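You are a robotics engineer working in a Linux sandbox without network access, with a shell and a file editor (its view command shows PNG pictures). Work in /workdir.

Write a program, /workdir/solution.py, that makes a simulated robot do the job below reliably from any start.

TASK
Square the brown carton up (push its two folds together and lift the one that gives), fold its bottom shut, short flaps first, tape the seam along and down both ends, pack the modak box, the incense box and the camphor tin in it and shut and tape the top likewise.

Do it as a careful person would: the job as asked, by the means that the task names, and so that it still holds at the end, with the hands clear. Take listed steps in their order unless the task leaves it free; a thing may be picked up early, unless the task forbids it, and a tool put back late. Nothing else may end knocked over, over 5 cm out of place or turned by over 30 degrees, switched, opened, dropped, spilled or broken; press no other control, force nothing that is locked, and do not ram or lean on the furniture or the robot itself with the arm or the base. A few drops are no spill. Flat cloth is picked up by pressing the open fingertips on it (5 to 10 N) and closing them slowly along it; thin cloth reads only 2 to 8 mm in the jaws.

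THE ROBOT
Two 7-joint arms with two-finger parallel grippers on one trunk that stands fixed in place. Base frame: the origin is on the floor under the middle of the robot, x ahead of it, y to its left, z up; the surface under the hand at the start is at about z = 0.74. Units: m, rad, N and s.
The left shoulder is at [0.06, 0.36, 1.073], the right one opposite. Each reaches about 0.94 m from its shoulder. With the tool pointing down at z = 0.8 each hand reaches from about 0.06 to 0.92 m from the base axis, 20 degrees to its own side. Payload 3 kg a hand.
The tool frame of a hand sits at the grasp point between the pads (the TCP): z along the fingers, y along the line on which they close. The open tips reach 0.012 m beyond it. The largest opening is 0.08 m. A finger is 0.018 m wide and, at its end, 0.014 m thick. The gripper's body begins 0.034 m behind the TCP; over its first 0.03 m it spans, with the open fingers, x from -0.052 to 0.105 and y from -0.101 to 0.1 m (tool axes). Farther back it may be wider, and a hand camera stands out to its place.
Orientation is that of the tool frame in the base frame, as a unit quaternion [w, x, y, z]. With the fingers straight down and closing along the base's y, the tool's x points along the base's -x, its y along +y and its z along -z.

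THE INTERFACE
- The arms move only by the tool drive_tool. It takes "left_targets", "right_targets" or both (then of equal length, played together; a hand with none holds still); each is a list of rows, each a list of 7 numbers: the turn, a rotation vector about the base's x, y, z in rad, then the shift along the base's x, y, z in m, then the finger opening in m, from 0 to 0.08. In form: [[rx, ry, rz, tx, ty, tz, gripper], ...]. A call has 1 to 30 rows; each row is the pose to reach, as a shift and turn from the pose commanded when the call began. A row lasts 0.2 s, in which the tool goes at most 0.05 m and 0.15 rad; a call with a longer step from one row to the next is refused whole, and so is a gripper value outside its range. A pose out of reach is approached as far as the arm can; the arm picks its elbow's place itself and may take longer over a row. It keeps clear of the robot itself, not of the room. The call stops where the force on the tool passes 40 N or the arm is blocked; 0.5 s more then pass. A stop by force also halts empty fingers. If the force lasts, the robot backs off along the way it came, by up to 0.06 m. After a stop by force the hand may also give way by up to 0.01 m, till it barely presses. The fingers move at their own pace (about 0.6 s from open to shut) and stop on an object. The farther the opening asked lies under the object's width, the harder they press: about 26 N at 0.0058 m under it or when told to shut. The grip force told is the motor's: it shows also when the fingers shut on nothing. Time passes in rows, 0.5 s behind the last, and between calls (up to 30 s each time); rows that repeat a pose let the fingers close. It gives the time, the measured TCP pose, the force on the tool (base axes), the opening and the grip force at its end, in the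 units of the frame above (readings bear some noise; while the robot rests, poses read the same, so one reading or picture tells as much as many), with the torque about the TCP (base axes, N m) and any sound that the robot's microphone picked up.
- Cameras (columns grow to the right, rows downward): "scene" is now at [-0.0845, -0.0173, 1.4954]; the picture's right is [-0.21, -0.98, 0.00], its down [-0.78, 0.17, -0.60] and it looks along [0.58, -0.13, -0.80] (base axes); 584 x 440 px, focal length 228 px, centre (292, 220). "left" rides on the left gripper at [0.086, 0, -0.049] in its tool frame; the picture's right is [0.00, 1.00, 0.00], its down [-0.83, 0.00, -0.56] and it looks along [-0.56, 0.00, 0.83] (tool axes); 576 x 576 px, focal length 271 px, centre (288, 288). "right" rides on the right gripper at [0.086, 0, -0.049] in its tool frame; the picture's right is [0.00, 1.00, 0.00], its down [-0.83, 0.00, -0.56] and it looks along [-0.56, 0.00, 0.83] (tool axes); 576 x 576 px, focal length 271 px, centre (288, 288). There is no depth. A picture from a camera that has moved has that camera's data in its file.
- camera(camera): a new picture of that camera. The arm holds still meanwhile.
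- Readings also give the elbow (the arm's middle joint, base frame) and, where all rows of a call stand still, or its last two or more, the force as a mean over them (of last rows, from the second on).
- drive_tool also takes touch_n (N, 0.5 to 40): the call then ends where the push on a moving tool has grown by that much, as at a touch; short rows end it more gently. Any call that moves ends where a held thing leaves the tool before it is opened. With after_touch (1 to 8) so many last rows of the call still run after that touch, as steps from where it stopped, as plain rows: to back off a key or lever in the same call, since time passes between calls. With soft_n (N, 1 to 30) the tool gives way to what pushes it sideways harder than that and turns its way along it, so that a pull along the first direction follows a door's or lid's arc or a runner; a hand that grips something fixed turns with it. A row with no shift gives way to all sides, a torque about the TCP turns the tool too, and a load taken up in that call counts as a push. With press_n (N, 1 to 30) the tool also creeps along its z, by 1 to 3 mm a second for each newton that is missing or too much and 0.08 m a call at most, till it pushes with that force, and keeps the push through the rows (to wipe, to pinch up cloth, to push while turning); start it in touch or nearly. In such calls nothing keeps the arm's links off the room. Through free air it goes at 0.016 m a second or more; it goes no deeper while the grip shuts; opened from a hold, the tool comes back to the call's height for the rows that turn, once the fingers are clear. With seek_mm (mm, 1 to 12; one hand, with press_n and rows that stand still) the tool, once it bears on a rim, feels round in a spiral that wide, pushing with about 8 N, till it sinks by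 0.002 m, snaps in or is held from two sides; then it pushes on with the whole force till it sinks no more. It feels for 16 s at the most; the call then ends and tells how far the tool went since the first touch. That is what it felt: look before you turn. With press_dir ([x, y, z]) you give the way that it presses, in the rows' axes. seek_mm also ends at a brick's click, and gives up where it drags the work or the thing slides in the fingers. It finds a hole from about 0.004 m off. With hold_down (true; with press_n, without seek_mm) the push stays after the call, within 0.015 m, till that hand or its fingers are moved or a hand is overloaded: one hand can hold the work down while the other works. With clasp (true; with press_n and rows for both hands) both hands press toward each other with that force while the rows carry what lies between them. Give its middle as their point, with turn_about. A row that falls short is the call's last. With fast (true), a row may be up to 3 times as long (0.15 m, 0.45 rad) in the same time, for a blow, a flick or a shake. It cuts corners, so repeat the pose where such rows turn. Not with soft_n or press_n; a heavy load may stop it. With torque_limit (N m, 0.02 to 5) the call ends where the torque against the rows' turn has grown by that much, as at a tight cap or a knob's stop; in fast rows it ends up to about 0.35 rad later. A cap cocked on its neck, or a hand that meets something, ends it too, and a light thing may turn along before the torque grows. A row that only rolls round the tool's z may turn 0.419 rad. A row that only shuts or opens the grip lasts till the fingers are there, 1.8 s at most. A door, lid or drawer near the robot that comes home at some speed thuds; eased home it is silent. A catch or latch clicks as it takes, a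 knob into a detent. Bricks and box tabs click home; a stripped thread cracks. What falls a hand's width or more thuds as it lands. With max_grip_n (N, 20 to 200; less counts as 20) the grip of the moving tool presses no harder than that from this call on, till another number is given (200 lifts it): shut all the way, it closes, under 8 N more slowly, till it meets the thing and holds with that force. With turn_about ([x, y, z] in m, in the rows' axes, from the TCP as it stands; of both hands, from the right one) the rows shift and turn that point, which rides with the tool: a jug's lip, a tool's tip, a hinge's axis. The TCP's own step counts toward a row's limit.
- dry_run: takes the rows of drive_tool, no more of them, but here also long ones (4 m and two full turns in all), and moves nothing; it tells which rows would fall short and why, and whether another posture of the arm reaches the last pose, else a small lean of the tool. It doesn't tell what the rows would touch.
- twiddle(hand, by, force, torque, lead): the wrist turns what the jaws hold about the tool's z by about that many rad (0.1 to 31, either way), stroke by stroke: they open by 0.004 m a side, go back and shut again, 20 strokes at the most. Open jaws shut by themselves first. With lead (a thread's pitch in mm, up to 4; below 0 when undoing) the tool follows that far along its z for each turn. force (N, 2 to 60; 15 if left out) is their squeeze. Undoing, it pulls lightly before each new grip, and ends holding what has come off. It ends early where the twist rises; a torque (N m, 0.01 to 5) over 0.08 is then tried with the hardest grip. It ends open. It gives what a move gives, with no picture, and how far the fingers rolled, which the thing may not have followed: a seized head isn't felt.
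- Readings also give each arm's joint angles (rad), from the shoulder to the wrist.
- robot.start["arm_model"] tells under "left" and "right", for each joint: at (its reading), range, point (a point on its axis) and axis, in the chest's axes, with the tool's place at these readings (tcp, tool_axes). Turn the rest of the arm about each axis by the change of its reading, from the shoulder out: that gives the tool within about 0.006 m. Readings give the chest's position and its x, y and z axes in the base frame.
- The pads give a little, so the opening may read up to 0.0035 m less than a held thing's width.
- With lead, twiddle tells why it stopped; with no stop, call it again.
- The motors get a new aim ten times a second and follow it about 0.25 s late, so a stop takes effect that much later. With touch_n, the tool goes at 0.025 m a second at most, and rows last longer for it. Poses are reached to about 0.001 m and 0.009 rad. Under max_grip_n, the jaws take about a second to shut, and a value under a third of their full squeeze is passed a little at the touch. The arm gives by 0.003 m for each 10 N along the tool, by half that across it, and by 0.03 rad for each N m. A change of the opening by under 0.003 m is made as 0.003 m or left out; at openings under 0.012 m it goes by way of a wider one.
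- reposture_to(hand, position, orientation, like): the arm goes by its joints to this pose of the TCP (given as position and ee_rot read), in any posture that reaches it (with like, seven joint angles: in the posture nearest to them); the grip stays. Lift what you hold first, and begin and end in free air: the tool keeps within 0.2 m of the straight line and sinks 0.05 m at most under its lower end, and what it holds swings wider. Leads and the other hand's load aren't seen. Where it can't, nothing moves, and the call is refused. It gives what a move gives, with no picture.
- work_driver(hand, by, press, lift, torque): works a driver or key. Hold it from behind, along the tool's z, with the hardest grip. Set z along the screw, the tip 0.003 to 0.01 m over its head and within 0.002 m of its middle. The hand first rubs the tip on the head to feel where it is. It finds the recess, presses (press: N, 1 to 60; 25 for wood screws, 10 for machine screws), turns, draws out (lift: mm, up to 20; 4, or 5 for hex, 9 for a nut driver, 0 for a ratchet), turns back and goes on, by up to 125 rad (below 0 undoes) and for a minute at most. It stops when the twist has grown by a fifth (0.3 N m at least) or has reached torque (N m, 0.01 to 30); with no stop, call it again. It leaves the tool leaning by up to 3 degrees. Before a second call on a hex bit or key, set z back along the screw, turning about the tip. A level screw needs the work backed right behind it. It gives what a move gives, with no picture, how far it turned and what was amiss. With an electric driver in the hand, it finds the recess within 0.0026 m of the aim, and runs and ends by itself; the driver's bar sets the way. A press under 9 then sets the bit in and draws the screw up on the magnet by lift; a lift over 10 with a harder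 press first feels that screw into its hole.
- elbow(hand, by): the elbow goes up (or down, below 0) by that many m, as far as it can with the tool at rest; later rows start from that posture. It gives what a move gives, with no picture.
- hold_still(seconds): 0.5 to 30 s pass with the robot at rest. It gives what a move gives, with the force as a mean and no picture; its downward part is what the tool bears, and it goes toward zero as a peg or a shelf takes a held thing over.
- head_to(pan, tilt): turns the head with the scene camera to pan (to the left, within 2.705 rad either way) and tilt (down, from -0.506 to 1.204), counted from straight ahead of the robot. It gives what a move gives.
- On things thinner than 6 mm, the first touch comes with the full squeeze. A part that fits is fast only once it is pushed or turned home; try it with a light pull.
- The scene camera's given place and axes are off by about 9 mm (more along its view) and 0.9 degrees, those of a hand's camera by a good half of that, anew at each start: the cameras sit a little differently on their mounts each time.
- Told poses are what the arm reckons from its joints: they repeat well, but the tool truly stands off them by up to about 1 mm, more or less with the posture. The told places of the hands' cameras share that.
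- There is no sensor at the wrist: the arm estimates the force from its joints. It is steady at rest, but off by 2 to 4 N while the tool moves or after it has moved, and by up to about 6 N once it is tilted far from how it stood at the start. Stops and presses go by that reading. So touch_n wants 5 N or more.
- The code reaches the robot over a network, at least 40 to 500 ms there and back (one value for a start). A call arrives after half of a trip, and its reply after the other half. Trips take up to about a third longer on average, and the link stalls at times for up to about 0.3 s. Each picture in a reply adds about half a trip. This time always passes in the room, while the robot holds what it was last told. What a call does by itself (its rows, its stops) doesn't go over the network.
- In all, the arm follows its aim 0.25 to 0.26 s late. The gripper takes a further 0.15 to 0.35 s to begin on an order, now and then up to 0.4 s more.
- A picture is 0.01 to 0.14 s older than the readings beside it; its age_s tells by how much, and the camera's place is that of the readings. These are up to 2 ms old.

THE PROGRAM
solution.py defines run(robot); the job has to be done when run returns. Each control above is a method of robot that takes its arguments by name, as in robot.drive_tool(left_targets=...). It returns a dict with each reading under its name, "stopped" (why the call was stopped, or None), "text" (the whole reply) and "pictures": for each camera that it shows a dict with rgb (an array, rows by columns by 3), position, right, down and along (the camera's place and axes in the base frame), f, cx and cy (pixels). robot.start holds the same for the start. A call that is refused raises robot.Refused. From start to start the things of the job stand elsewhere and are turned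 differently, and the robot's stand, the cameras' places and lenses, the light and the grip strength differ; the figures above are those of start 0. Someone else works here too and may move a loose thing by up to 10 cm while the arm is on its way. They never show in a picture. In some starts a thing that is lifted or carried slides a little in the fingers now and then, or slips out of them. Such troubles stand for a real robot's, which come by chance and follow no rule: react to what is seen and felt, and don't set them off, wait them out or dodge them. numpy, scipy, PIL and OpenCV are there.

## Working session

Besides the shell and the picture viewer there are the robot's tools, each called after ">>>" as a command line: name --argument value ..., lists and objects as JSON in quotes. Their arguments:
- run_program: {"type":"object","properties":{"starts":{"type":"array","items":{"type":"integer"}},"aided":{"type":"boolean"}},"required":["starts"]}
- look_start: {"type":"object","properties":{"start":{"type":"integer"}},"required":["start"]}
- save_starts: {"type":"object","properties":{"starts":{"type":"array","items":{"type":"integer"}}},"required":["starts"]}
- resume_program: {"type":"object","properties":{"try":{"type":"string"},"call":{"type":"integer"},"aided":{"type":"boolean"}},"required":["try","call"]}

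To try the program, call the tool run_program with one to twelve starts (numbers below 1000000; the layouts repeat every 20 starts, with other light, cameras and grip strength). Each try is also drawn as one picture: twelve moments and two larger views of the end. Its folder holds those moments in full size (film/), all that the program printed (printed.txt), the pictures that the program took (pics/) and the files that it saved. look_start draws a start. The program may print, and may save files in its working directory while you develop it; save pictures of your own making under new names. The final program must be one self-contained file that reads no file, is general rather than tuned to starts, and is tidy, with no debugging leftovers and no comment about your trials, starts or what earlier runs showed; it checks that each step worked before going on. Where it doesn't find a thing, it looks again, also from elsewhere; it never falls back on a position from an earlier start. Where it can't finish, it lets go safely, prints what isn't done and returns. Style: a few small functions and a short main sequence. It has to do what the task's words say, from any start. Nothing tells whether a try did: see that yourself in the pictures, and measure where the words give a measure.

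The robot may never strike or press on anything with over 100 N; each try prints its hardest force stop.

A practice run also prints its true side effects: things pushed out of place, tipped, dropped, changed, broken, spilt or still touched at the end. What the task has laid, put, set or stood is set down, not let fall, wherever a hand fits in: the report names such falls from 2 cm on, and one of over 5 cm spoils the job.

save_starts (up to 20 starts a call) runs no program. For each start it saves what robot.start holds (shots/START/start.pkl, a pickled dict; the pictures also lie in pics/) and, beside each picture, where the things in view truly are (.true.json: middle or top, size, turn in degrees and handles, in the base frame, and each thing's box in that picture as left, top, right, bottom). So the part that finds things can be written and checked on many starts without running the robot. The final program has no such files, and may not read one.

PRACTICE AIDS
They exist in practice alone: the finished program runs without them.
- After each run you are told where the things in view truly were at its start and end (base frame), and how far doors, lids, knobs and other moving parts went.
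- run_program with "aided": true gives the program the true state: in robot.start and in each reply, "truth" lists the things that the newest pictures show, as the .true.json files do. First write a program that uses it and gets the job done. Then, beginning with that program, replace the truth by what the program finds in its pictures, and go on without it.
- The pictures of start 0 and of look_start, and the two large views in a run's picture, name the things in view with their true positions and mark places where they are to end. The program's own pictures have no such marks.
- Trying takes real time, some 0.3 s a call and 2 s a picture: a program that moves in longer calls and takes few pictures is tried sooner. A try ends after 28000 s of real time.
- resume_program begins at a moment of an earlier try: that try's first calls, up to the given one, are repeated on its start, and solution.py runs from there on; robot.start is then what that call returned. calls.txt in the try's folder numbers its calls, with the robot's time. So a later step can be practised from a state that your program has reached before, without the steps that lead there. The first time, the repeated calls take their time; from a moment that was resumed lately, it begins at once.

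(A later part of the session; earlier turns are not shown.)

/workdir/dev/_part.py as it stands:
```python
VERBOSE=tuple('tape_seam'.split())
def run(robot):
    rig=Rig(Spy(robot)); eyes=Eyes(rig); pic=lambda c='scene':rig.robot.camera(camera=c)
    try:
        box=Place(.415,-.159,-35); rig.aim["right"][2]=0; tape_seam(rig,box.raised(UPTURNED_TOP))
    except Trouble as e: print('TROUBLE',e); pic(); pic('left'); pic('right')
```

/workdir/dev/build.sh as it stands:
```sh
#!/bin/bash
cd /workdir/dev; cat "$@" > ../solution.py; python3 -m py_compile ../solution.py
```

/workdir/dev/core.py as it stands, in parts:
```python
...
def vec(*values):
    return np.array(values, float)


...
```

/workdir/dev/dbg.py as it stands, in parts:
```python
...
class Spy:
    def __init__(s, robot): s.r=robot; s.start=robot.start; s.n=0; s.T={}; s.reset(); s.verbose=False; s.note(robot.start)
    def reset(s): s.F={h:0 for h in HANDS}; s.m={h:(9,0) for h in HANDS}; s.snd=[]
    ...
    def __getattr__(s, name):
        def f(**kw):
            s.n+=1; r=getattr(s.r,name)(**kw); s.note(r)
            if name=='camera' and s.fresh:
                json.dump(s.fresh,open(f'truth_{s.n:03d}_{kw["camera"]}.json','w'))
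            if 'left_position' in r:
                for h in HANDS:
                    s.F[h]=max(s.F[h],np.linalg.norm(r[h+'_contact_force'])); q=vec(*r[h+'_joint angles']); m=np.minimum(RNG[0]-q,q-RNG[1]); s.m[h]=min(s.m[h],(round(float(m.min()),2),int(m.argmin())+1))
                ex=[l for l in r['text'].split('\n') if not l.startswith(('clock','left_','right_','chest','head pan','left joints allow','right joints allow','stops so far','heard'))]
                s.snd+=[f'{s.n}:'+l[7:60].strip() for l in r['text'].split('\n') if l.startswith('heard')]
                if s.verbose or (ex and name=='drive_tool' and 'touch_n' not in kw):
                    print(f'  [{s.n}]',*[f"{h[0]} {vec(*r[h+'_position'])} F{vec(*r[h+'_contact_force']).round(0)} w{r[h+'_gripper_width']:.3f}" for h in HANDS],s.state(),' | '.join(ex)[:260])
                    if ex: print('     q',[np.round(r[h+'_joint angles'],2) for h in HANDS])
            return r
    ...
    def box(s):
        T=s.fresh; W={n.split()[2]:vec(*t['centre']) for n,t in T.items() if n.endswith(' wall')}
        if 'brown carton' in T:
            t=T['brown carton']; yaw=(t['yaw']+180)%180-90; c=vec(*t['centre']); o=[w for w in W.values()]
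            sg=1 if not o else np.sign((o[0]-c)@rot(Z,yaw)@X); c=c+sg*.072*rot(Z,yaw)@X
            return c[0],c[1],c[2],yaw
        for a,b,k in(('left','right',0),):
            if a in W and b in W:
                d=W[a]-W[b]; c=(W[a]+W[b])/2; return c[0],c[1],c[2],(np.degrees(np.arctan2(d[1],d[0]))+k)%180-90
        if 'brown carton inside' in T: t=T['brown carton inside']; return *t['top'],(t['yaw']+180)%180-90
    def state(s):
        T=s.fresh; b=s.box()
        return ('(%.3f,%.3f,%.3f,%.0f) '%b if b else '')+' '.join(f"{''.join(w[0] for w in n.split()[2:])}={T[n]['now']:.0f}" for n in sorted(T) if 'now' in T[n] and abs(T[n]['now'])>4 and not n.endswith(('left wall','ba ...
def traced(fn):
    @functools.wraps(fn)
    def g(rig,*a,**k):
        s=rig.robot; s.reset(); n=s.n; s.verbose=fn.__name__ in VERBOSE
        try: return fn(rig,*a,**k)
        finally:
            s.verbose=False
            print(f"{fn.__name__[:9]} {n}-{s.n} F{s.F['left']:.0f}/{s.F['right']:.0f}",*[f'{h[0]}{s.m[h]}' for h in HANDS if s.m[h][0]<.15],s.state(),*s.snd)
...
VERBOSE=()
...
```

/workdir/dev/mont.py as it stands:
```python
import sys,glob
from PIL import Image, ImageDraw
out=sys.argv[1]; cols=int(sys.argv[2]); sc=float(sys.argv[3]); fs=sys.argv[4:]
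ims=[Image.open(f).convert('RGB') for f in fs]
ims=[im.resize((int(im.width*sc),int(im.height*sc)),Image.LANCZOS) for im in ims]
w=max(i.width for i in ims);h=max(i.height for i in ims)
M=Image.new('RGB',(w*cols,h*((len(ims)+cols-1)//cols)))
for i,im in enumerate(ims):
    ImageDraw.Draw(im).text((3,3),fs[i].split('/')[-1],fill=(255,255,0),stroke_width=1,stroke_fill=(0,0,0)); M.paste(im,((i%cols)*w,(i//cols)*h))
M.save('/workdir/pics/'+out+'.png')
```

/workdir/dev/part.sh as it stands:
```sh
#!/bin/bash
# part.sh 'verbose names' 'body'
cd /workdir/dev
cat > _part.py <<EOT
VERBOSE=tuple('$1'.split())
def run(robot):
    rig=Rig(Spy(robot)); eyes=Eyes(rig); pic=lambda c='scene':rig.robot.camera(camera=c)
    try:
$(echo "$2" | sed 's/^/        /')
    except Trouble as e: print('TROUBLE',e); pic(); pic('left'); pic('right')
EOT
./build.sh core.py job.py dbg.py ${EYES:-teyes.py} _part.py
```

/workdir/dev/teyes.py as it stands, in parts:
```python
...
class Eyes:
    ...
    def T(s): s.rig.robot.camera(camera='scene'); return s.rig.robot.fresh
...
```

```bash
cd /workdir/runs; head -9 051_start15/printed.txt | cut -c1-170; for f in $(grep -l rip 0[123]*/printed.txt); do echo == $f; cut -c1-150 $f | head -22; done
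```

```text
  [1] l [ 0.345 -0.008  1.086] F[-1.  0. -0.] w0.080 r [ 0.489 -0.514  1.04 ] F[-2.  0. -4.] w0.022 (0.414,-0.159,0.901,-35) bbf=50 fbf=53 lbf=89 
  [2] l [ 0.345 -0.008  1.086] F[-1. -0.  1.] w0.080 r [0.543 0.025 1.042] F[-2.  0. -4.] w0.022 (0.414,-0.159,0.901,-35) bbf=50 fbf=53 lbf=89 
  [3] l [ 0.382 -0.199  0.977] F[-1. -2.  0.] w0.080 r [0.543 0.025 1.041] F[-2.  2. -6.] w0.022 (0.414,-0.159,0.901,-35) bbf=50 fbf=53 lbf=89 
  [4] l [ 0.384 -0.199  0.924] F[-1. -1. 13.] w0.079 r [0.543 0.025 1.041] F[-2.  1. -6.] w0.022 (0.413,-0.158,0.901,-35) bbf=90 fbf=90 lbf=90 
  [5] l [ 0.384 -0.2    0.924] F[-1. -1. 16.] w0.079 r [0.543 0.025 1.041] F[-2.  1. -6.] w0.022 (0.413,-0.159,0.901,-35) bbf=90 fbf=90 lbf=90 
  [6] l [ 0.384 -0.2    0.923] F[-1. -1. 20.] w0.079 r [0.543 0.025 1.041] F[-2.  1. -6.] w0.022 (0.414,-0.159,0.901,-35) bbf=90 fbf=90 lbf=90 
  [7] l [ 0.384 -0.2    0.923] F[-1. -1. 20.] w0.079 r [ 0.526 -0.001  1.087] F[-2.  3. -4.] w0.022 (0.414,-0.159,0.901,-35) bbf=90 fbf=90 lbf=90 
  [8] l [ 0.384 -0.2    0.923] F[-1. -1. 20.] w0.079 r [ 0.514 -0.017  1.1  ] F[-2.  2.  2.] w0.022 (0.414,-0.159,0.901,-35) bbf=90 fbf=90 lbf=90 
  [9] l [ 0.384 -0.2    0.923] F[-2. -0. 20.] w0.079 r [ 0.5   -0.037  1.099] F[-0.  3.  2.] w0.022 (0.414,-0.159,0.901,-35) bbf=90 fbf=90 lbf=90 
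== 013_start15/printed.txt
free FL [ 0.6 -0.8 -1.3] FR [-1.4  1.1 -0.4] 0.0301 0.05    TR  bbf=-3 lbf=0 fbf=0 rbf=-0 bw=137 lw=43 rw=43 ltf=-1 btf=0 ftf=2 rtf=1 | carton [0.401,
grip FL [ 1.3 -1.3  1.2] FR [-3.5  0.3  0.6] 0.0032 0.0032    TR  bbf=-1 fbf=1 lbf=0 rbf=-0 bw=138 lw=42 rw=42 ltf=-1 btf=0 rtf=1 ftf=0 | carton [0.40
70 FL [-0.1 -2.2 -0.2] FR [-2.5  1.4 -0.6] 0.0032 0.0032    TR  lbf=0 bbf=-1 rbf=-0 fbf=1 lw=69 bw=111 rw=69 ltf=-1 btf=0 rtf=1 ftf=0 | carton [0.376,
90 FL [-0.3 -2.  -0.1] FR [-1.8  2.3 -1. ] 0.0032 0.0032    TR  lbf=-2 rbf=-0 bbf=-1 fbf=1 lw=89 bw=91 rw=89 ltf=-1 btf=0 rtf=1 ftf=0 | carton [0.37, 
110 FL [-1.3 -3.3  0.9] FR [-2.4  2.5 -1.5] 0.0032 0.0032    TR  lbf=-8 rbf=-2 bbf=-1 fbf=1 lw=109 rw=109 bw=71 ltf=-1 rtf=1 btf=0 ftf=0 | carton [0.3
130 FL [ 0.5 -2.4 -0.4] FR [-1.6  4.5 -0.1] 0.0032 0.0032    TR  rbf=-8 lbf=-12 bbf=-1 fbf=1 lw=128 rw=128 bw=52 ltf=-1 rtf=1 btf=0 ftf=0 | carton [0.
140 FL [ 0.  -8.4  0.4] FR [-3.1  7.  -1. ] 0.0032 0.0032    TR  rbf=-9 lbf=-14 bbf=-1 fbf=1 lw=135 rw=135 bw=45 ltf=-1 rtf=1 btf=0 ftf=0 | carton [0.
95 FL [-0.3 -0.1 -0.6] FR [-2.6  0.8 -2.2] 0.0032 0.0032    TR  lbf=-4 rbf=-2 bbf=-2 fbf=1 lw=95 bw=85 rw=95 ltf=-1 btf=0 rtf=1 ftf=0 | carton [0.371,
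free FL [-1.3 -0.6  0.2] FR [-1.8  1.1  0.9] 0.0032 0.0403    TR  lbf=-3 bbf=-3 rbf=-2 lw=92 bw=88 fbf=1 rw=92 ltf=-1 btf=0 ftf=0 rtf=1 | carton [0.37
== 025_start15/printed.txt
near FL [ 1.9  1.2 36. ] FR [-3.568  -0.8243 -4.9   ] T [-0.1026  0.0654 -0.07  ] []    TR  rbf=90 bbf=90 rw=90 fbf=69 bw=90 lbf=90 rtf=1 btf=-1 lw=90
116 FL [ 1.6  1.7 36.5] FR [-3.4342 -0.6756 -4.5   ] T [-0.136   0.0283 -0.13  ] []    TR  rbf=90 bbf=90 rw=90 fbf=69 bw=90 lbf=90 rtf=1 btf=-1 lw=90 
108 FL [ 1.5  1.3 36.3] FR [-3.2026  4.3639 -4.5   ] T [ 0.6653  0.1411 -0.01  ] []    TR  rbf=90 bbf=90 rw=90 fbf=69 bw=90 lbf=90 rtf=1 btf=-1 lw=90 
up FL [ 1.   1.8 36.5] FR [-2.7493  3.8211 -5.    ] T [ 0.5716  0.037  -0.03  ] ['heard: rip']    TR  rbf=90 bbf=90 rw=90 fbf=69 bw=90 lbf=90 rtf=1 bt
up FL [ 1.4  1.5 36.2] FR [-4.0429  2.8329 -5.8   ] T [ 0.7835  0.1827 -0.16  ] ['heard: rip']    TR  rbf=90 bbf=90 rw=90 fbf=69 bw=90 lbf=90 rtf=1 bt
edge FL [ 1.4  0.8 35.8] FR [-3.8626 11.5517  4.1   ] T [1.0065 0.251  0.11  ] []    TR  rbf=90 bbf=90 rw=90 fbf=69 bw=90 lbf=90 rtf=1 btf=-1 lw=90 ft
top FL [ 0.8  1.3 35. ] FR [-4.5163 13.2168 24.2   ] T [1.1937 0.0555 0.    ] []    TR  rbf=92 bbf=90 rw=90 fbf=69 bw=90 lbf=93 rtf=1 btf=-1 lw=90 ftf
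lift FL [-3.3 -2.8 38.1] FR [ -1.1736   3.4789 -13.3   ] T [ 1.1201 -0.2953 -0.15  ] []    TR  rbf=90 bbf=90 rw=90 fbf=68 bw=90 lbf=90 rtf=1 btf=-2 lw
[13]  t=257.1 stop=None
    l p=[ 0.4148 -0.0511  0.9551] err=[-73.6 -69.9  63.2] rerr=38.3 F=[-1.  -3.   0.9] T=[0.17, -0.03, 0.5] w=0.0 g=26.6 q=[-0.91  1.72  1.35  2.48 -2
    >> left hand out of reach, approached as far as the arm can: row 5 (row 5: joint 2, 5 at its end (1 is at the shoulder); short by 0.012 m and 0.07
== 027_start15/printed.txt
118 FL [-2. -0. 34.] FR [-1.  1. -4.] [][90, 90] [0.418, -0.158, 0.901] -123.0
109 FL [-1. -0. 34.] FR [-2.  5. -6.] [][90, 90] [0.418, -0.158, 0.901] -123.0
up FL [-1. -0. 34.] FR [-1.  4. -4.] ['heard: rip'][90, 90] [0.418, -0.158, 0.901] -123.0
up FL [-1. -0. 34.] FR [-2.  4. -3.] [][90, 90] [0.418, -0.158, 0.901] -123.0
edge FL [-1. -1. 34.] FR [-3.  9.  4.] ['heard: rip'][90, 90] [0.418, -0.158, 0.901] -123.0
top FL [-2. -0. 34.] FR [-5. 12. 13.] [][90, 90] [0.418, -0.158, 0.901] -123.0
left up FL [-0. -1. -0.] FR [-4. -1. -5.] [][89, 89] [0.382, -0.222, 0.901] -122.0
[11]  t=262.3 stop=stopped in row 11 (left hand): the force on the tool passed its limit at 41 N (the readings are from after the stop); the commanded
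    l p=[ 0.3552 -0.1419  0.9242] err=[ 1.  -0.8  9.4] rerr=0.6 F=[-1.7 -0.7  2.8] T=[0.11, -0.3, 0.11] w=0.0798 g=0.2 q=[ 1.33  0.24 -0.37  2.3  -1.2
    >> stops so far: 2, the hardest at 43 N | stopped in row 11 (left hand): the force on the tool passed its limit at 41 N (the readings are from aft
side FL [-1. -2.  3.] FR [-2. -1. -5.] [][89, 89] [0.383, -0.223, 0.901] -122.0
-0.03 FL [-2. -2.  4.] FR [-2.  2. -4.] [][89, 89] [0.383, -0.223, 0.901] -122.0
0.03 FL [-3. -4.  4.] FR [-0.  2. -2.] [][90, 89] [0.297, -0.211, 0.901] -163.0
0.09 FL [-3. -3.  4.] FR [ 1.  1. -2.] [][90, 89] [0.278, -0.204, 0.901] -176.0
== 028_start15/printed.txt
109 FL [-0. -2. 23.] FR [-2.  4. -5.] [0.6 0.1 0. ] 0.022 [][90, 90] [0.417, -0.158, 0.901] -123.0
up FL [-0. -2. 23.] FR [-2.  4. -4.] [ 0.7 -0.  -0.1] 0.022 [' rip, rip'][90, 90] [0.417, -0.158, 0.901] -123.0
edge FL [-1. -1. 23.] FR [-2.  1.  1.] [-0.4  0.2 -0.1] 0.022 [' rip'][90, 90] [0.417, -0.158, 0.901] -123.0
top FL [-1. -2. 24.] FR [-2. -0.  3.] [-0.4 -0.1 -0.2] 0.022 [' rip'][90, 90] [0.417, -0.158, 0.901] -123.0
top FL [-1. -2. 23.] FR [-1.  0.  4.] [-0.4  0.  -0.2] 0.022 [' rip'][90, 90] [0.417, -0.158, 0.901] -123.0
back FL [-2. -1. 24.] FR [-3. -0.  3.] [-0.7 -0.3 -0.1] 0.022 [][90, 90] [0.417, -0.158, 0.901] -123.0
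back FL [-1. -0. 24.] FR [-3. -1.  3.] [-0.8 -0.1 -0.2] 0.022 [][90, 90] [0.418, -0.158, 0.901] -123.0
left up FL [-1. -1. -0.] FR [-2. -0.  3.] [-0.8 -0.1 -0.1] 0.022 [][90, 90] [0.418, -0.158, 0.901] -123.0
side FL [-1.  2. 40.] FR [-2. -1.  3.] [-0.7 -0.  -0.1] 0.022 [][90, 90] [0.419, -0.158, 0.901] -123.0
[12]  t=266.0 stop=stopped in row 7 (left hand): the force on the tool passed its limit at 40 N (the readings are from after the stop); the commanded 
    r p=[ 0.4792 -0.064   1.1037] err=[ 9.2 12.4  0.6] rerr=2.8 F=[-1.3  0.  -3.3] T=[-0.09, 0.08, -0.17] w=0.022 g=36.7 q=[ 0.36  0.36 -0.09  1.7   0
    >> heard: rip | stops so far: 2, the hardest at 43 N | stopped in row 7 (left hand): the force on the tool passed its limit at 40 N (the readings 
-0.03 FL [-1.  0.  4.] FR [-1. -1. -3.] [-0.1  0.  -0.2] 0.022 [' rip'][90, 90] [0.418, -0.159, 0.901] -123.0
0.03 FL [-1.  0.  4.] FR [-2.  1.  8.] [-0.4  0.2 -0. ] 0.022 [' rip, rip'][90, 90] [0.418, -0.159, 0.901] -123.0
0.09 FL [-1. -1.  4.] FR [-2.  2. 11.] [-0.3  0.  -0. ] 0.022 [' rip, rip'][90, 90] [0.417, -0.159, 0.901] -123.0
== 029_start15/printed.txt
hold FL [-1.  0. 15.] FR [-1.  2. 11.] [-0.3 -0.1 -0. ] 0.022 [][90, 90] [0.418, -0.159, 0.901] -123.0
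[2]  t=276.5 stop=stopped in row 6 (right hand): the force on the tool passed its limit at 45 N (the readings are from after the stop); the commanded 
    r p=[ 0.3708 -0.2303  1.1184] err=[60.1 91.4 32.7] rerr=32.9 F=[-1.7  0.2  2.2] T=[-0.12, 0.0, 0.0] w=0.022 g=36.6 q=[ 0.2  -0.1  -0.22  2.24  0.6
    >> stops so far: 3, the hardest at 45 N | stopped in row 6 (right hand): the force on the tool passed its limit at 45 N (the readings are from aft
tilt FL [-1. -0.  3.] FR [-2. -1.  2.] [-0.1 -0.1  0. ] 0.022 [][90, 90] [0.418, -0.159, 0.901] -123.0
corner FL [-1. -2.  1.] FR [-3. -2. -4.] [-0.5 -0.1 -0.2] 0.022 [][90, 90] [0.419, -0.159, 0.901] -123.0
wall FL [-1. -2.  3.] FR [-2. -2. -4.] [-0.6 -0.1  0.2] 0.022 [][90, 90] [0.42, -0.156, 0.901] -122.0
down FL [-1. -1.  2.] FR [-3. -0. -5.] [-0.3  0.1 -0.1] 0.022 [' snap, rip, snap'][90, 90] [0.421, -0.153, 0.901] -121.0
36 FL [-1. -0.  2.] FR [-3. -4. -4.] [-0.5 -0.1 -0.2] 0.022 [][90, 90] None None
30 FL [-1. -0.  1.] FR [-3. -2. -6.] [-0.6 -0.  -0.1] 0.022 [][90, 90] None None
24 FL [-2. -1.  1.] FR [-4. -3. -3.] [-0.6 -0.1 -0. ] 0.022 [][90, 90] None None
18 FL [-0. -1.  2.] FR [-2. -3. -1.] [-0.3  0.1  0.1] 0.022 [][90, 90] None None
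off FL [-0. -1.  3.] FR [-4. -0. -4.] [-0.2 -0.1 -0.1] 0.022 [][90, 90] None None
off FL [ 0. -1.  2.] FR [-2.  1. -6.] [-0.3  0.2  0.1] 0.022 [][90, 90] None None
== 030_start15/printed.txt
hold FL [-1.  1. 19.] FR [-1.  2. 10.] [-0.3 -0.1  0. ] 0.022 [][90, 90] None None
tilt FL [-2.  1. 20.] FR [-3. -1.  4.] [ 0.7  0.  -0.1] 0.022 [' rip'][90, 90] None None
corner FL [-2.  1. 20.] FR [-3. -1. -5.] [-0.6  0.1 -0.3] 0.022 [][90, 90] None None
-0.01 FL [-2.  1. 20.] FR [-2. -4. -6.] [-0.9  0.1 -0.1] 0.022 [' rip'][90, 90] None None
-0.03 FL [-2.  1. 20.] FR [-3. -4. -5.] [-0.9 -0.  -0. ] 0.022 [' rip'][90, 90] None None
-0.048 FL [-2.  0. 19.] FR [-3. -4. -4.] [-0.9 -0.1 -0.2] 0.022 [' rip'][90, 90] None None
38 FL [-1.  1. 19.] FR [-3. -7. -3.] [-0.9  0.1 -0.2] 0.022 [' snap'][90, 90] None None
32 FL [-1.  1. 19.] FR [ -3. -11.   2.] [-1.2  0.  -0. ] 0.022 [][90, 90] None None
26 FL [-1.  1. 19.] FR [ -4. -14.  10.] [-1.2  0.  -0.1] 0.0227 [][90, 90] None None
20 FL [-1.  1. 18.] FR [ -2. -15.  16.] [-1.2 -0.2 -0.1] 0.0234 [][90, 90] None None
off FL [-2.  1. 20.] FR [-4. -0. -5.] [-0.4 -0.  -0. ] 0.022 [][90, 90] None None
off FL [-2.  1. 20.] FR [-3.  0. -6.] [-0.3  0.1 -0.1] 0.022 [][90, 90] None None
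== 037_start15/printed.txt
grip FL [-2. 10.  2.] FR [-4. -9.  0.][0.4, -0.152, 0.859] -97.0 90
up FL [-2.  8. -0.] FR [-3. -7. -2.][0.401, -0.166, 0.941] -87.0 90
45 FL [-2.  8. -1.] FR [-4. -7. -1.][0.397, -0.165, 0.881] -86.0 45
90 FL [-3.  9. -1.] FR [-4. -9. -1.][0.436, -0.163, 0.837] -87.0 0
135 FL [-1.  9. -1.] FR [-3. -8. -2.]None None None
180 FL [-1.  2.  1.] FR [-3. -1. -1.]None None None
swap FL [-1.  1. -1.] FR [-4.  1. -1.]None None None
swap FL [-1.  1.  2.] FR [-4.  2. -1.]None None None
[14]  t=385.9 stop=stopped in row 3 (left hand): the force on the tool passed its limit at 62 N (the readings are from after the stop); the commanded 
    l p=[ 0.4688 -0.0428  0.9115] err=[ 4.3  3.1 63.3] rerr=2.6 F=[-5.2  0.9 -2.6] T=[-0.24, -0.36, 0.34] w=0.0598 g=0.3 q=[ 1.99  0.93 -1.41  2.3   1
    r p=[ 0.4771 -0.2742  0.8959] err=[ 0.7 -2.5 53.9] rerr=0.4 F=[-1.4  1.  -2.6] T=[0.09, 0.0, 0.02] w=0.0 g=25.6 q=[ 0.04  0.37 -0.3   2.4   1.28  
    >> stops so far: 3, the hardest at 62 N | stopped in row 3 (left hand): the force on the tool passed its limit at 62 N (the readings are from afte
low FL [-5.  1. -3.] FR [-1.  1. -3.][0.545, -0.17, 0.803] -95.0 94
down FL [ 0.  2. 28.] FR [-6. -9. 11.][0.543, -0.164, 0.79] -95.0 90
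free FL [-2.  1.  1.] FR [-2.  1. -1.][0.543, -0.164, 0.79] -95.0 90
== 038_start15/printed.txt
grip FL [-2. 12.  1.] FR [ -5. -10.   0.][[0.485, -0.059, 0.859], [0.459, -0.261, 0.859]]
up FL [-2. 11.  1.] FR [-5. -9. -1.][[0.468, -0.058, 0.94], [0.476, -0.262, 0.942]]
45 FL [-1. 12.  0.] FR [ -5. -11.  -1.][[0.452, -0.059, 0.935], [0.461, -0.262, 0.935]]
90 FL [-2. 13.  0.] FR [ -3. -10.  -1.][[0.445, -0.059, 0.918], [0.455, -0.263, 0.919]]
135 FL [-2. 12.  0.] FR [ -3. -10.  -4.][[0.451, -0.059, 0.903], [0.461, -0.262, 0.904]]
180 FL [-1. 12.  1.] FR [ -2. -10.  -2.][[0.466, -0.058, 0.896], [0.477, -0.262, 0.898]]
swap FL [-2. 12. -0.] FR [ -3. -11.  -2.][[0.467, -0.058, 0.896], [0.477, -0.262, 0.898]]
swap FL [-2. 11. -1.] FR [ -2. -11.   0.][[0.466, -0.058, 0.896], [0.475, -0.261, 0.891]]
low FL [-3. 10.  0.] FR [ -3. -10.   0.][[0.466, -0.058, 0.807], [0.476, -0.261, 0.802]]
down FL [-3. 11.  6.] FR [ -1. -10.  -0.][[0.466, -0.059, 0.79], [0.475, -0.262, 0.79]]
free FL [-1. -1. -1.] FR [-3. -0. -1.][[0.465, -0.059, 0.79], [0.475, -0.262, 0.79]]
```

```bash
cd /workdir/dev; sed -n 84,93p ../runs/046_start15/calls.txt; python3 - <<'EOF'
s=open('dbg.py').read()
a=s.index("        if 'brown carton' in T:\n"); b=s.index("        for a,b,k in(")
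blk=s[a:b]; s=s[:a]+s[b:]
c=s.index("        if 'brown carton inside' in T:")
s=s[:c]+blk+s[c:]
s=s.replace('''                d=W[a]-W[b]; c=(W[a]+W[b])/2; return c[0],c[1],c[2],(np.degrees(np.arctan2(d[1],d[0]))+k)%180-90''','''                d=W[a]-W[b]; c=(W[a]+W[b])/2; return c[0],c[1],c[2],(np.degrees(np.arctan2(d[1],d[0]))+k)%180-90
        for e in('top','bottom'):
            a,b=[T.get(f'brown carton {k} {e} flap') for k in('left','right')]
            if a and b:
                a,b=vec(*a['pivot']),vec(*b['pivot']); d=a-b; c=(a+b)/2; return *c,np.degrees(np.arctan2(d[1],d[0]))%180-90
        for e in('top','bottom'):
            a,b=[T.get(f'brown carton {k} {e} flap') for k in('front','back')]
            if a and b:
                c=(vec(*a['pivot'])+vec(*b['pivot']))/2; d=a['axis']; return *c,np.degrees(np.arctan2(d[1],d[0]))%180-90''')
s=s.replace('''F{vec(*r[h+'_contact_force']).round(0)} w''','''F{(s.Q.T@vec(*r[h+'_contact_force'])).round(0)} T{(s.Q.T@vec(*r[h+'_ft_torque']))[0]:.2f} w''').replace("s.verbose=False; s.note","s.verbose=False; s.Q=np.eye(3); s.note")
s=s.replace("s.verbose=fn.__name__ in VERBOSE","s.verbose=fn.__name__ in VERBOSE; s.Q=next((p.axes for p in a if isinstance(p,Place)),np.eye(3))")
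s=s.replace("s.state(),' | '.join(ex)[:260])","s.state()[:22 if s.brief else 99],' | '.join(ex)[:260],*[l[7:] for l in r['text'].split('\\n') if l.startswith('heard')])").replace("s.Q=np.eye(3); s.note","s.Q=np.eye(3); s.brief=False; s.note")
open('dbg.py','w').write(s)
EOF
./part.sh '' 'box=eyes.carton(Place(.45,-.15),.167); inspect(rig,box.raised(UPTURNED_TOP))'
```

```text
84 194.9 s drive_tool
85 201.0 s drive_tool
86 203.3 s drive_tool
87 205.4 s drive_tool
88 206.6 s drive_tool
89 207.7 s drive_tool
90 212.0 s drive_tool
91 214.9 s drive_tool
92 217.1 s drive_tool
93 219.4 s drive_tool
```

>>> resume_program --try "046_start15" --call 113 --aided true

```text
start 15: the program ran to its end; ended at 288 s after 9 calls; force stops 0; side effects: none; picture: runs/052_start15/film.png
truly, at the start (base frame, m): modak box middle [0.37, 0.11, 0.76], turned -90.0 degrees; brown carton inside top [0.417, -0.13, 0.813], turned -90.0 degrees; incense box middle [0.47, 0.11, 0.755], turned -90.0 degrees; camphor tin middle [0.57, 0.11, 0.757], turned -90.0 degrees; carton leaflet middle [0.76, -0.18, 0.873], turned -90.0 degrees; brown carton back top flap middle [0.543, -0.27, 0.751], turned to 0.0 degrees (shut 90.0, open 0.0); brown carton back wall middle [0.46, -0.27, 0.751], turned to 178.0 degrees (shut 90.0, open 0.0); brown carton front top flap middle [0.543, -0.13, 0.742], turned to 0.0 degrees (shut 90.0, open 0.0); red tape gun middle [0.47, -0.5, 0.769], turned 10.0 degrees; brown carton left top flap middle [0.539, -0.1, 0.748], turned to 0.0 degrees (shut 90.0, open 0.0); brown carton back bottom flap middle [0.376, -0.27, 0.751], turned to 0.0 degrees (shut 90.0, open 0.0); brown carton left wall middle [0.46, -0.1, 0.748], turned to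 2.0 degrees (shut 90.0, open 0.0); brown carton front bottom flap middle [0.376, -0.13, 0.742], turned to 0.0 degrees (shut 90.0, open 0.0); brown carton left bottom flap middle [0.38, -0.1, 0.748], turned to 0.0 degrees (shut 90.0, open 0.0)
truly, at the end (base frame, m): brown carton middle [0.355, -0.116, 0.859], turned -125.0 degrees; modak box middle [0.37, 0.11, 0.76], turned -90.0 degrees; brown carton inside top [0.414, -0.157, 0.901], turned -125.0 degrees; incense box middle [0.47, 0.11, 0.755], turned -90.0 degrees; camphor tin middle [0.57, 0.11, 0.757], turned -90.0 degrees; red tape gun middle [0.471, -0.5, 0.769], turned 10.0 degrees; brown carton left bottom flap middle [0.451, -0.103, 0.903], turned to 90.0 degrees (shut 90.0, open 0.0); brown carton left wall middle [0.472, -0.074, 0.859], turned to 89.4 degrees (shut 90.0, open 0.0); brown carton right bottom flap middle [0.376, -0.212, 0.903], turned to 90.0 degrees (shut 90.0, open 0.0); brown carton right wall middle [0.356, -0.242, 0.859], turned to 89.4 degrees (shut 90.0, open 0.0); brown carton front bottom flap middle [0.385, -0.137, 0.907], turned to 90.3 degrees (shut 90.0, open 0.0); brown carton back bottom flap middle [0.443, -0.179, 0.907], turned to 90.2 degrees (shut 90.0, open 0.0); brown carton back wall middle [0.473, -0.199, 0.859], turned to 90.6 degrees (shut 90.0, open 0.0); brown carton left top flap middle [0.473, -0.074, 0.779], turned to -1.2 degrees (shut 90.0, open 0.0); brown carton right top flap middle [0.356, -0.241, 0.779], turned to 0.9 degrees (shut 90.0, open 0.0); brown carton front top flap middle [0.356, -0.117, 0.775], turned to 1.4 degrees (shut 90.0, open 0.0)
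truly, parts that move: brown carton back top flap turns from 90 (shut) to 0 (open) degrees: 0 at the start, -2.2 to 2 on the way, 1 at the end; brown carton back wall turns from 90 (shut) to 0 (open) degrees: 178 at the start, 45 to 178 on the way, 90.6 at the end; brown carton front top flap turns from 90 (shut) to 0 (open) degrees: 0 at the start, -1 to 7.5 on the way, 1.4 at the end; brown carton left top flap turns from 90 (shut) to 0 (open) degrees: 0 at the start, -1.6 to 0 on the way, -1.2 at the end; brown carton back bottom flap turns from 90 (shut) to 0 (open) degrees: 0 at the start, -9.2 to 90.3 on the way, 90.2 at the end; brown carton left wall turns from 90 (shut) to 0 (open) degrees: 2 at the start, 2 to 135 on the way, 89.4 at the end; brown carton front bottom flap turns from 90 (shut) to 0 (open) degrees: 0 at the start, -0.1 to 90.3 on the way, 90.3 at the end; brown carton left bottom flap turns from 90 (shut) to 0 (open) degrees: 0 at the start, -12.4 to 121.7 on the way, 90 at the end
   box 0.414 -0.158 -34.6 (goal 0.450 -0.150 0.0)
```

```bash
cd /workdir/dev; python3 mont.py a 2 1.1 $(ls ../runs/052_start15/pics/*left.png | tail -1) $(ls ../runs/052_start15/pics/*right.png | tail -1); ls ../runs/025_start15/pics ../runs/028_start15/pics ../runs/026_start15/pics; ls /workdir/pics
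```

```text
../runs/025_start15/pics:
136_right.json
136_right.png
146_scene.json
146_scene.png
148_scene.json
148_scene.png
151_left.json
151_left.png

../runs/026_start15/pics:
121_scene.json
121_scene.png
126_scene.json
126_scene.png
137_scene.json
137_scene.png
138_left.json
138_left.png
139_right.json
139_right.png
140_scene.json
140_scene.png

../runs/028_start15/pics:
143_scene.json
143_scene.png
155_left.json
155_left.png
160_scene.json
160_scene.png
161_left.json
161_left.png
a.png
leaf.png
m_left0.png
m_left1.png
m_right0.png
m_right1.png
m_scene0.png
m_scene1.png
```

View /workdir/pics/a.png

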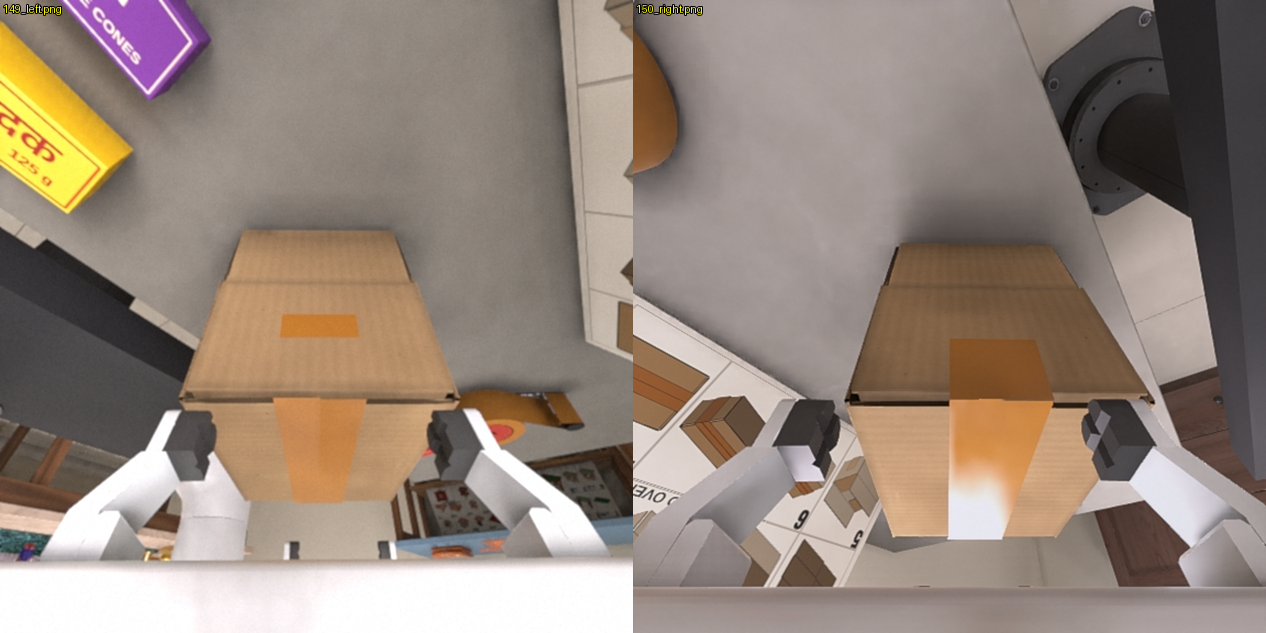

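```bash
cd /workdir/dev; ./part.sh '' 'top=Place(.412,-.161,-34,.907); rig.aim["right"][2]=0; S=rig.robot
def gun(s,h,tilt,x=0):
    u, v = -Z * cos(tilt) + Y * sin(tilt), Y * cos(tilt) + Z * sin(tilt); axes = np.column_stack([u, v, np.cross(u, v)])
    return top.tool(*(vec(x, -s, h) - axes @ ROLLER), axes @ GUN_GRIP)
def go(*p,step=.005):
    rig.heard.clear(); rig.move(step,GUN_GRIP.T@ROLLER,right=gun(*p)); return (top.axes.T@vec(*rig.now["right_ft_torque"]))[0],(top.axes.T@rig.force("right"))[1:]
for x,s in ((-.045,-.1095),(0,-.107),(.045,-.104)):
    go(-.14,-.06,-15,x,step=.02); T0,F0=go(-.122,-.06,-15,x); print("strip",x,s,T0,F0)
    for h in (-.06,-.05,-.04,-.03,-.02,-.01):
        T,F=go(s,h,-15,x); print("  %.3f T%.2f"%(h,T-T0),(F-F0).round(1),rig.width("right"),*rig.heard)
    for d in(-.125,-.14,-.16):
        go(d,-.01,-15,x); print("   off",d,*rig.heard)
go(-.16,.1,-10,step=.03); go(.05,.15,0,step=.03); rig.move(right=Place(.42,-.5).tool(.05,0,.33,down(0))); rig.lift(left=Z*.05); rig.rest("left")
rig.move(left=top.tip(0,.15,.16,down(-90),OPEN)); rig.move(left=top.tip(0,.135,.03,rot(X,-12)@down(-90),OPEN)); pic("left")'
```

```text
(no output)
```

>>> resume_program --try "049_start15" --call 88 --aided true

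```text
start 15: the program ran to its end; ended at 285 s after 42 calls; force stops 0; side effects: tape gun is still touched; picture: runs/053_start15/film.png
truly, at the start (base frame, m): modak box middle [0.37, 0.11, 0.76], turned -90.0 degrees; brown carton inside top [0.417, -0.13, 0.813], turned -90.0 degrees; incense box middle [0.47, 0.11, 0.755], turned -90.0 degrees; camphor tin middle [0.57, 0.11, 0.757], turned -90.0 degrees; carton leaflet middle [0.76, -0.18, 0.873], turned -90.0 degrees; brown carton back top flap middle [0.543, -0.27, 0.751], turned to 0.0 degrees (shut 90.0, open 0.0); brown carton back wall middle [0.46, -0.27, 0.751], turned to 178.0 degrees (shut 90.0, open 0.0); brown carton front top flap middle [0.543, -0.13, 0.742], turned to 0.0 degrees (shut 90.0, open 0.0); red tape gun middle [0.47, -0.5, 0.769], turned 10.0 degrees; brown carton left top flap middle [0.539, -0.1, 0.748], turned to 0.0 degrees (shut 90.0, open 0.0); brown carton back bottom flap middle [0.376, -0.27, 0.751], turned to 0.0 degrees (shut 90.0, open 0.0); brown carton left wall middle [0.46, -0.1, 0.748], turned to 2.0 degrees (shut 90.0, open 0.0); brown carton front bottom flap middle [0.376, -0.13, 0.742], turned to 0.0 degrees (shut 90.0, open 0.0); brown carton left bottom flap middle [0.38, -0.1, 0.748], turned to 0.0 degrees (shut 90.0, open 0.0)
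truly, at the end (base frame, m): brown carton middle [0.354, -0.118, 0.859], turned -125.0 degrees; modak box middle [0.37, 0.11, 0.76], turned -90.0 degrees; brown carton inside top [0.413, -0.159, 0.901], turned -125.0 degrees; incense box middle [0.47, 0.11, 0.755], turned -90.0 degrees; camphor tin middle [0.57, 0.11, 0.757], turned -90.0 degrees; brown carton left bottom flap middle [0.448, -0.106, 0.904], turned to 88.6 degrees (shut 90.0, open 0.0); brown carton left wall middle [0.469, -0.078, 0.859], turned to 87.6 degrees (shut 90.0, open 0.0); red tape gun middle [0.526, -0.483, 1.008], turned 0.0 degrees; brown carton front bottom flap middle [0.377, -0.134, 0.929], turned to 52.7 degrees (shut 90.0, open 0.0); brown carton back bottom flap middle [0.445, -0.188, 0.929], turned to 52.6 degrees (shut 90.0, open 0.0); brown carton left top flap middle [0.47, -0.077, 0.779], turned to -1.2 degrees (shut 90.0, open 0.0); brown carton back wall middle [0.469, -0.205, 0.859], turned to 92.4 degrees (shut 90.0, open 0.0); brown carton right bottom flap middle [0.375, -0.216, 0.904], turned to 88.6 degrees (shut 90.0, open 0.0); brown carton front top flap middle [0.355, -0.119, 0.775], turned to 1.6 degrees (shut 90.0, open 0.0); brown carton back top flap middle [0.469, -0.205, 0.775], turned to -0.0 degrees (shut 90.0, open 0.0); brown carton right wall middle [0.353, -0.245, 0.859], turned to 87.6 degrees (shut 90.0, open 0.0)
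truly, parts that move: brown carton back top flap turns from 90 (shut) to 0 (open) degrees: 0 at the start, 0 to 0 on the way, -0 at the end; brown carton back wall turns from 90 (shut) to 0 (open) degrees: 178 at the start, 92.4 to 178 on the way, 92.4 at the end; brown carton front top flap turns from 90 (shut) to 0 (open) degrees: 0 at the start, 0 to 3.1 on the way, 1.6 at the end; brown carton left top flap turns from 90 (shut) to 0 (open) degrees: 0 at the start, -1.3 to 0 on the way, -1.2 at the end; brown carton back bottom flap turns from 90 (shut) to 0 (open) degrees: 0 at the start, 0 to 90.3 on the way, 52.6 at the end; brown carton left wall turns from 90 (shut) to 0 (open) degrees: 2 at the start, 2 to 87.6 on the way, 87.6 at the end; brown carton front bottom flap turns from 90 (shut) to 0 (open) degrees: 0 at the start, 0 to 90.3 on the way, 52.7 at the end; brown carton left bottom flap turns from 90 (shut) to 0 (open) degrees: 0 at the start, 0 to 90 on the way, 88.6 at the end
strip -0.045 -0.1095 -0.07923013229955335 [ 0.314 -4.3  ]
  -0.060 T1.05 [5.  0.4] 0.022
  -0.050 T1.03 [ 4.1 -0.6] 0.022
  -0.040 T1.02 [ 4.9 -1.1] 0.022
  -0.030 T0.99 [ 5.7 -1.8] 0.022
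  -0.020 T0.87 [ 5.7 -0.3] 0.022
  -0.010 T0.88 [ 4.4 -1.7] 0.022
   off -0.125
   off -0.14
   off -0.16
strip 0 -0.107 -0.03143823447646659 [ 1.325 -5.6  ]
  -0.060 T0.97 [3.  0.7] 0.022
  -0.050 T0.88 [ 2.9 -0.3] 0.022
  -0.040 T0.92 [3. 0.] 0.022 heard: rip
  -0.030 T0.90 [ 4.5 -0.5] 0.022 heard: rip
  -0.020 T0.79 [3.9 0.5] 0.022
  -0.010 T0.80 [ 3.4 -0.2] 0.022 heard: rip
   off -0.125
   off -0.14
   off -0.16
strip 0.045 -0.104 -0.02275778744487303 [-0.397 -5.   ]
  -0.060 T1.02 [ 3.5 -0.2] 0.022
  -0.050 T1.07 [4.7 0.7] 0.022
  -0.040 T0.85 [5.5 1.1] 0.022
  -0.030 T0.89 [ 4.1 -0.4] 0.022
  -0.020 T0.85 [ 4.9 -1.7] 0.022
  -0.010 T0.78 [ 4.4 -1.6] 0.022
   off -0.125
   off -0.14
   off -0.16
```

```bash
cd /workdir/dev; python3 mont.py a 3 .9 $(ls ../runs/053_start15/pics/*left.png | tail -1) ../runs/025_start15/pics/151_left.png ../runs/026_start15/pics/139_right.png ../runs/028_start15/pics/155_left.png ../runs/028_start15/pics/161_left.png ../runs/025_start15/pics/136_right.png
```

```text
(no output)
```

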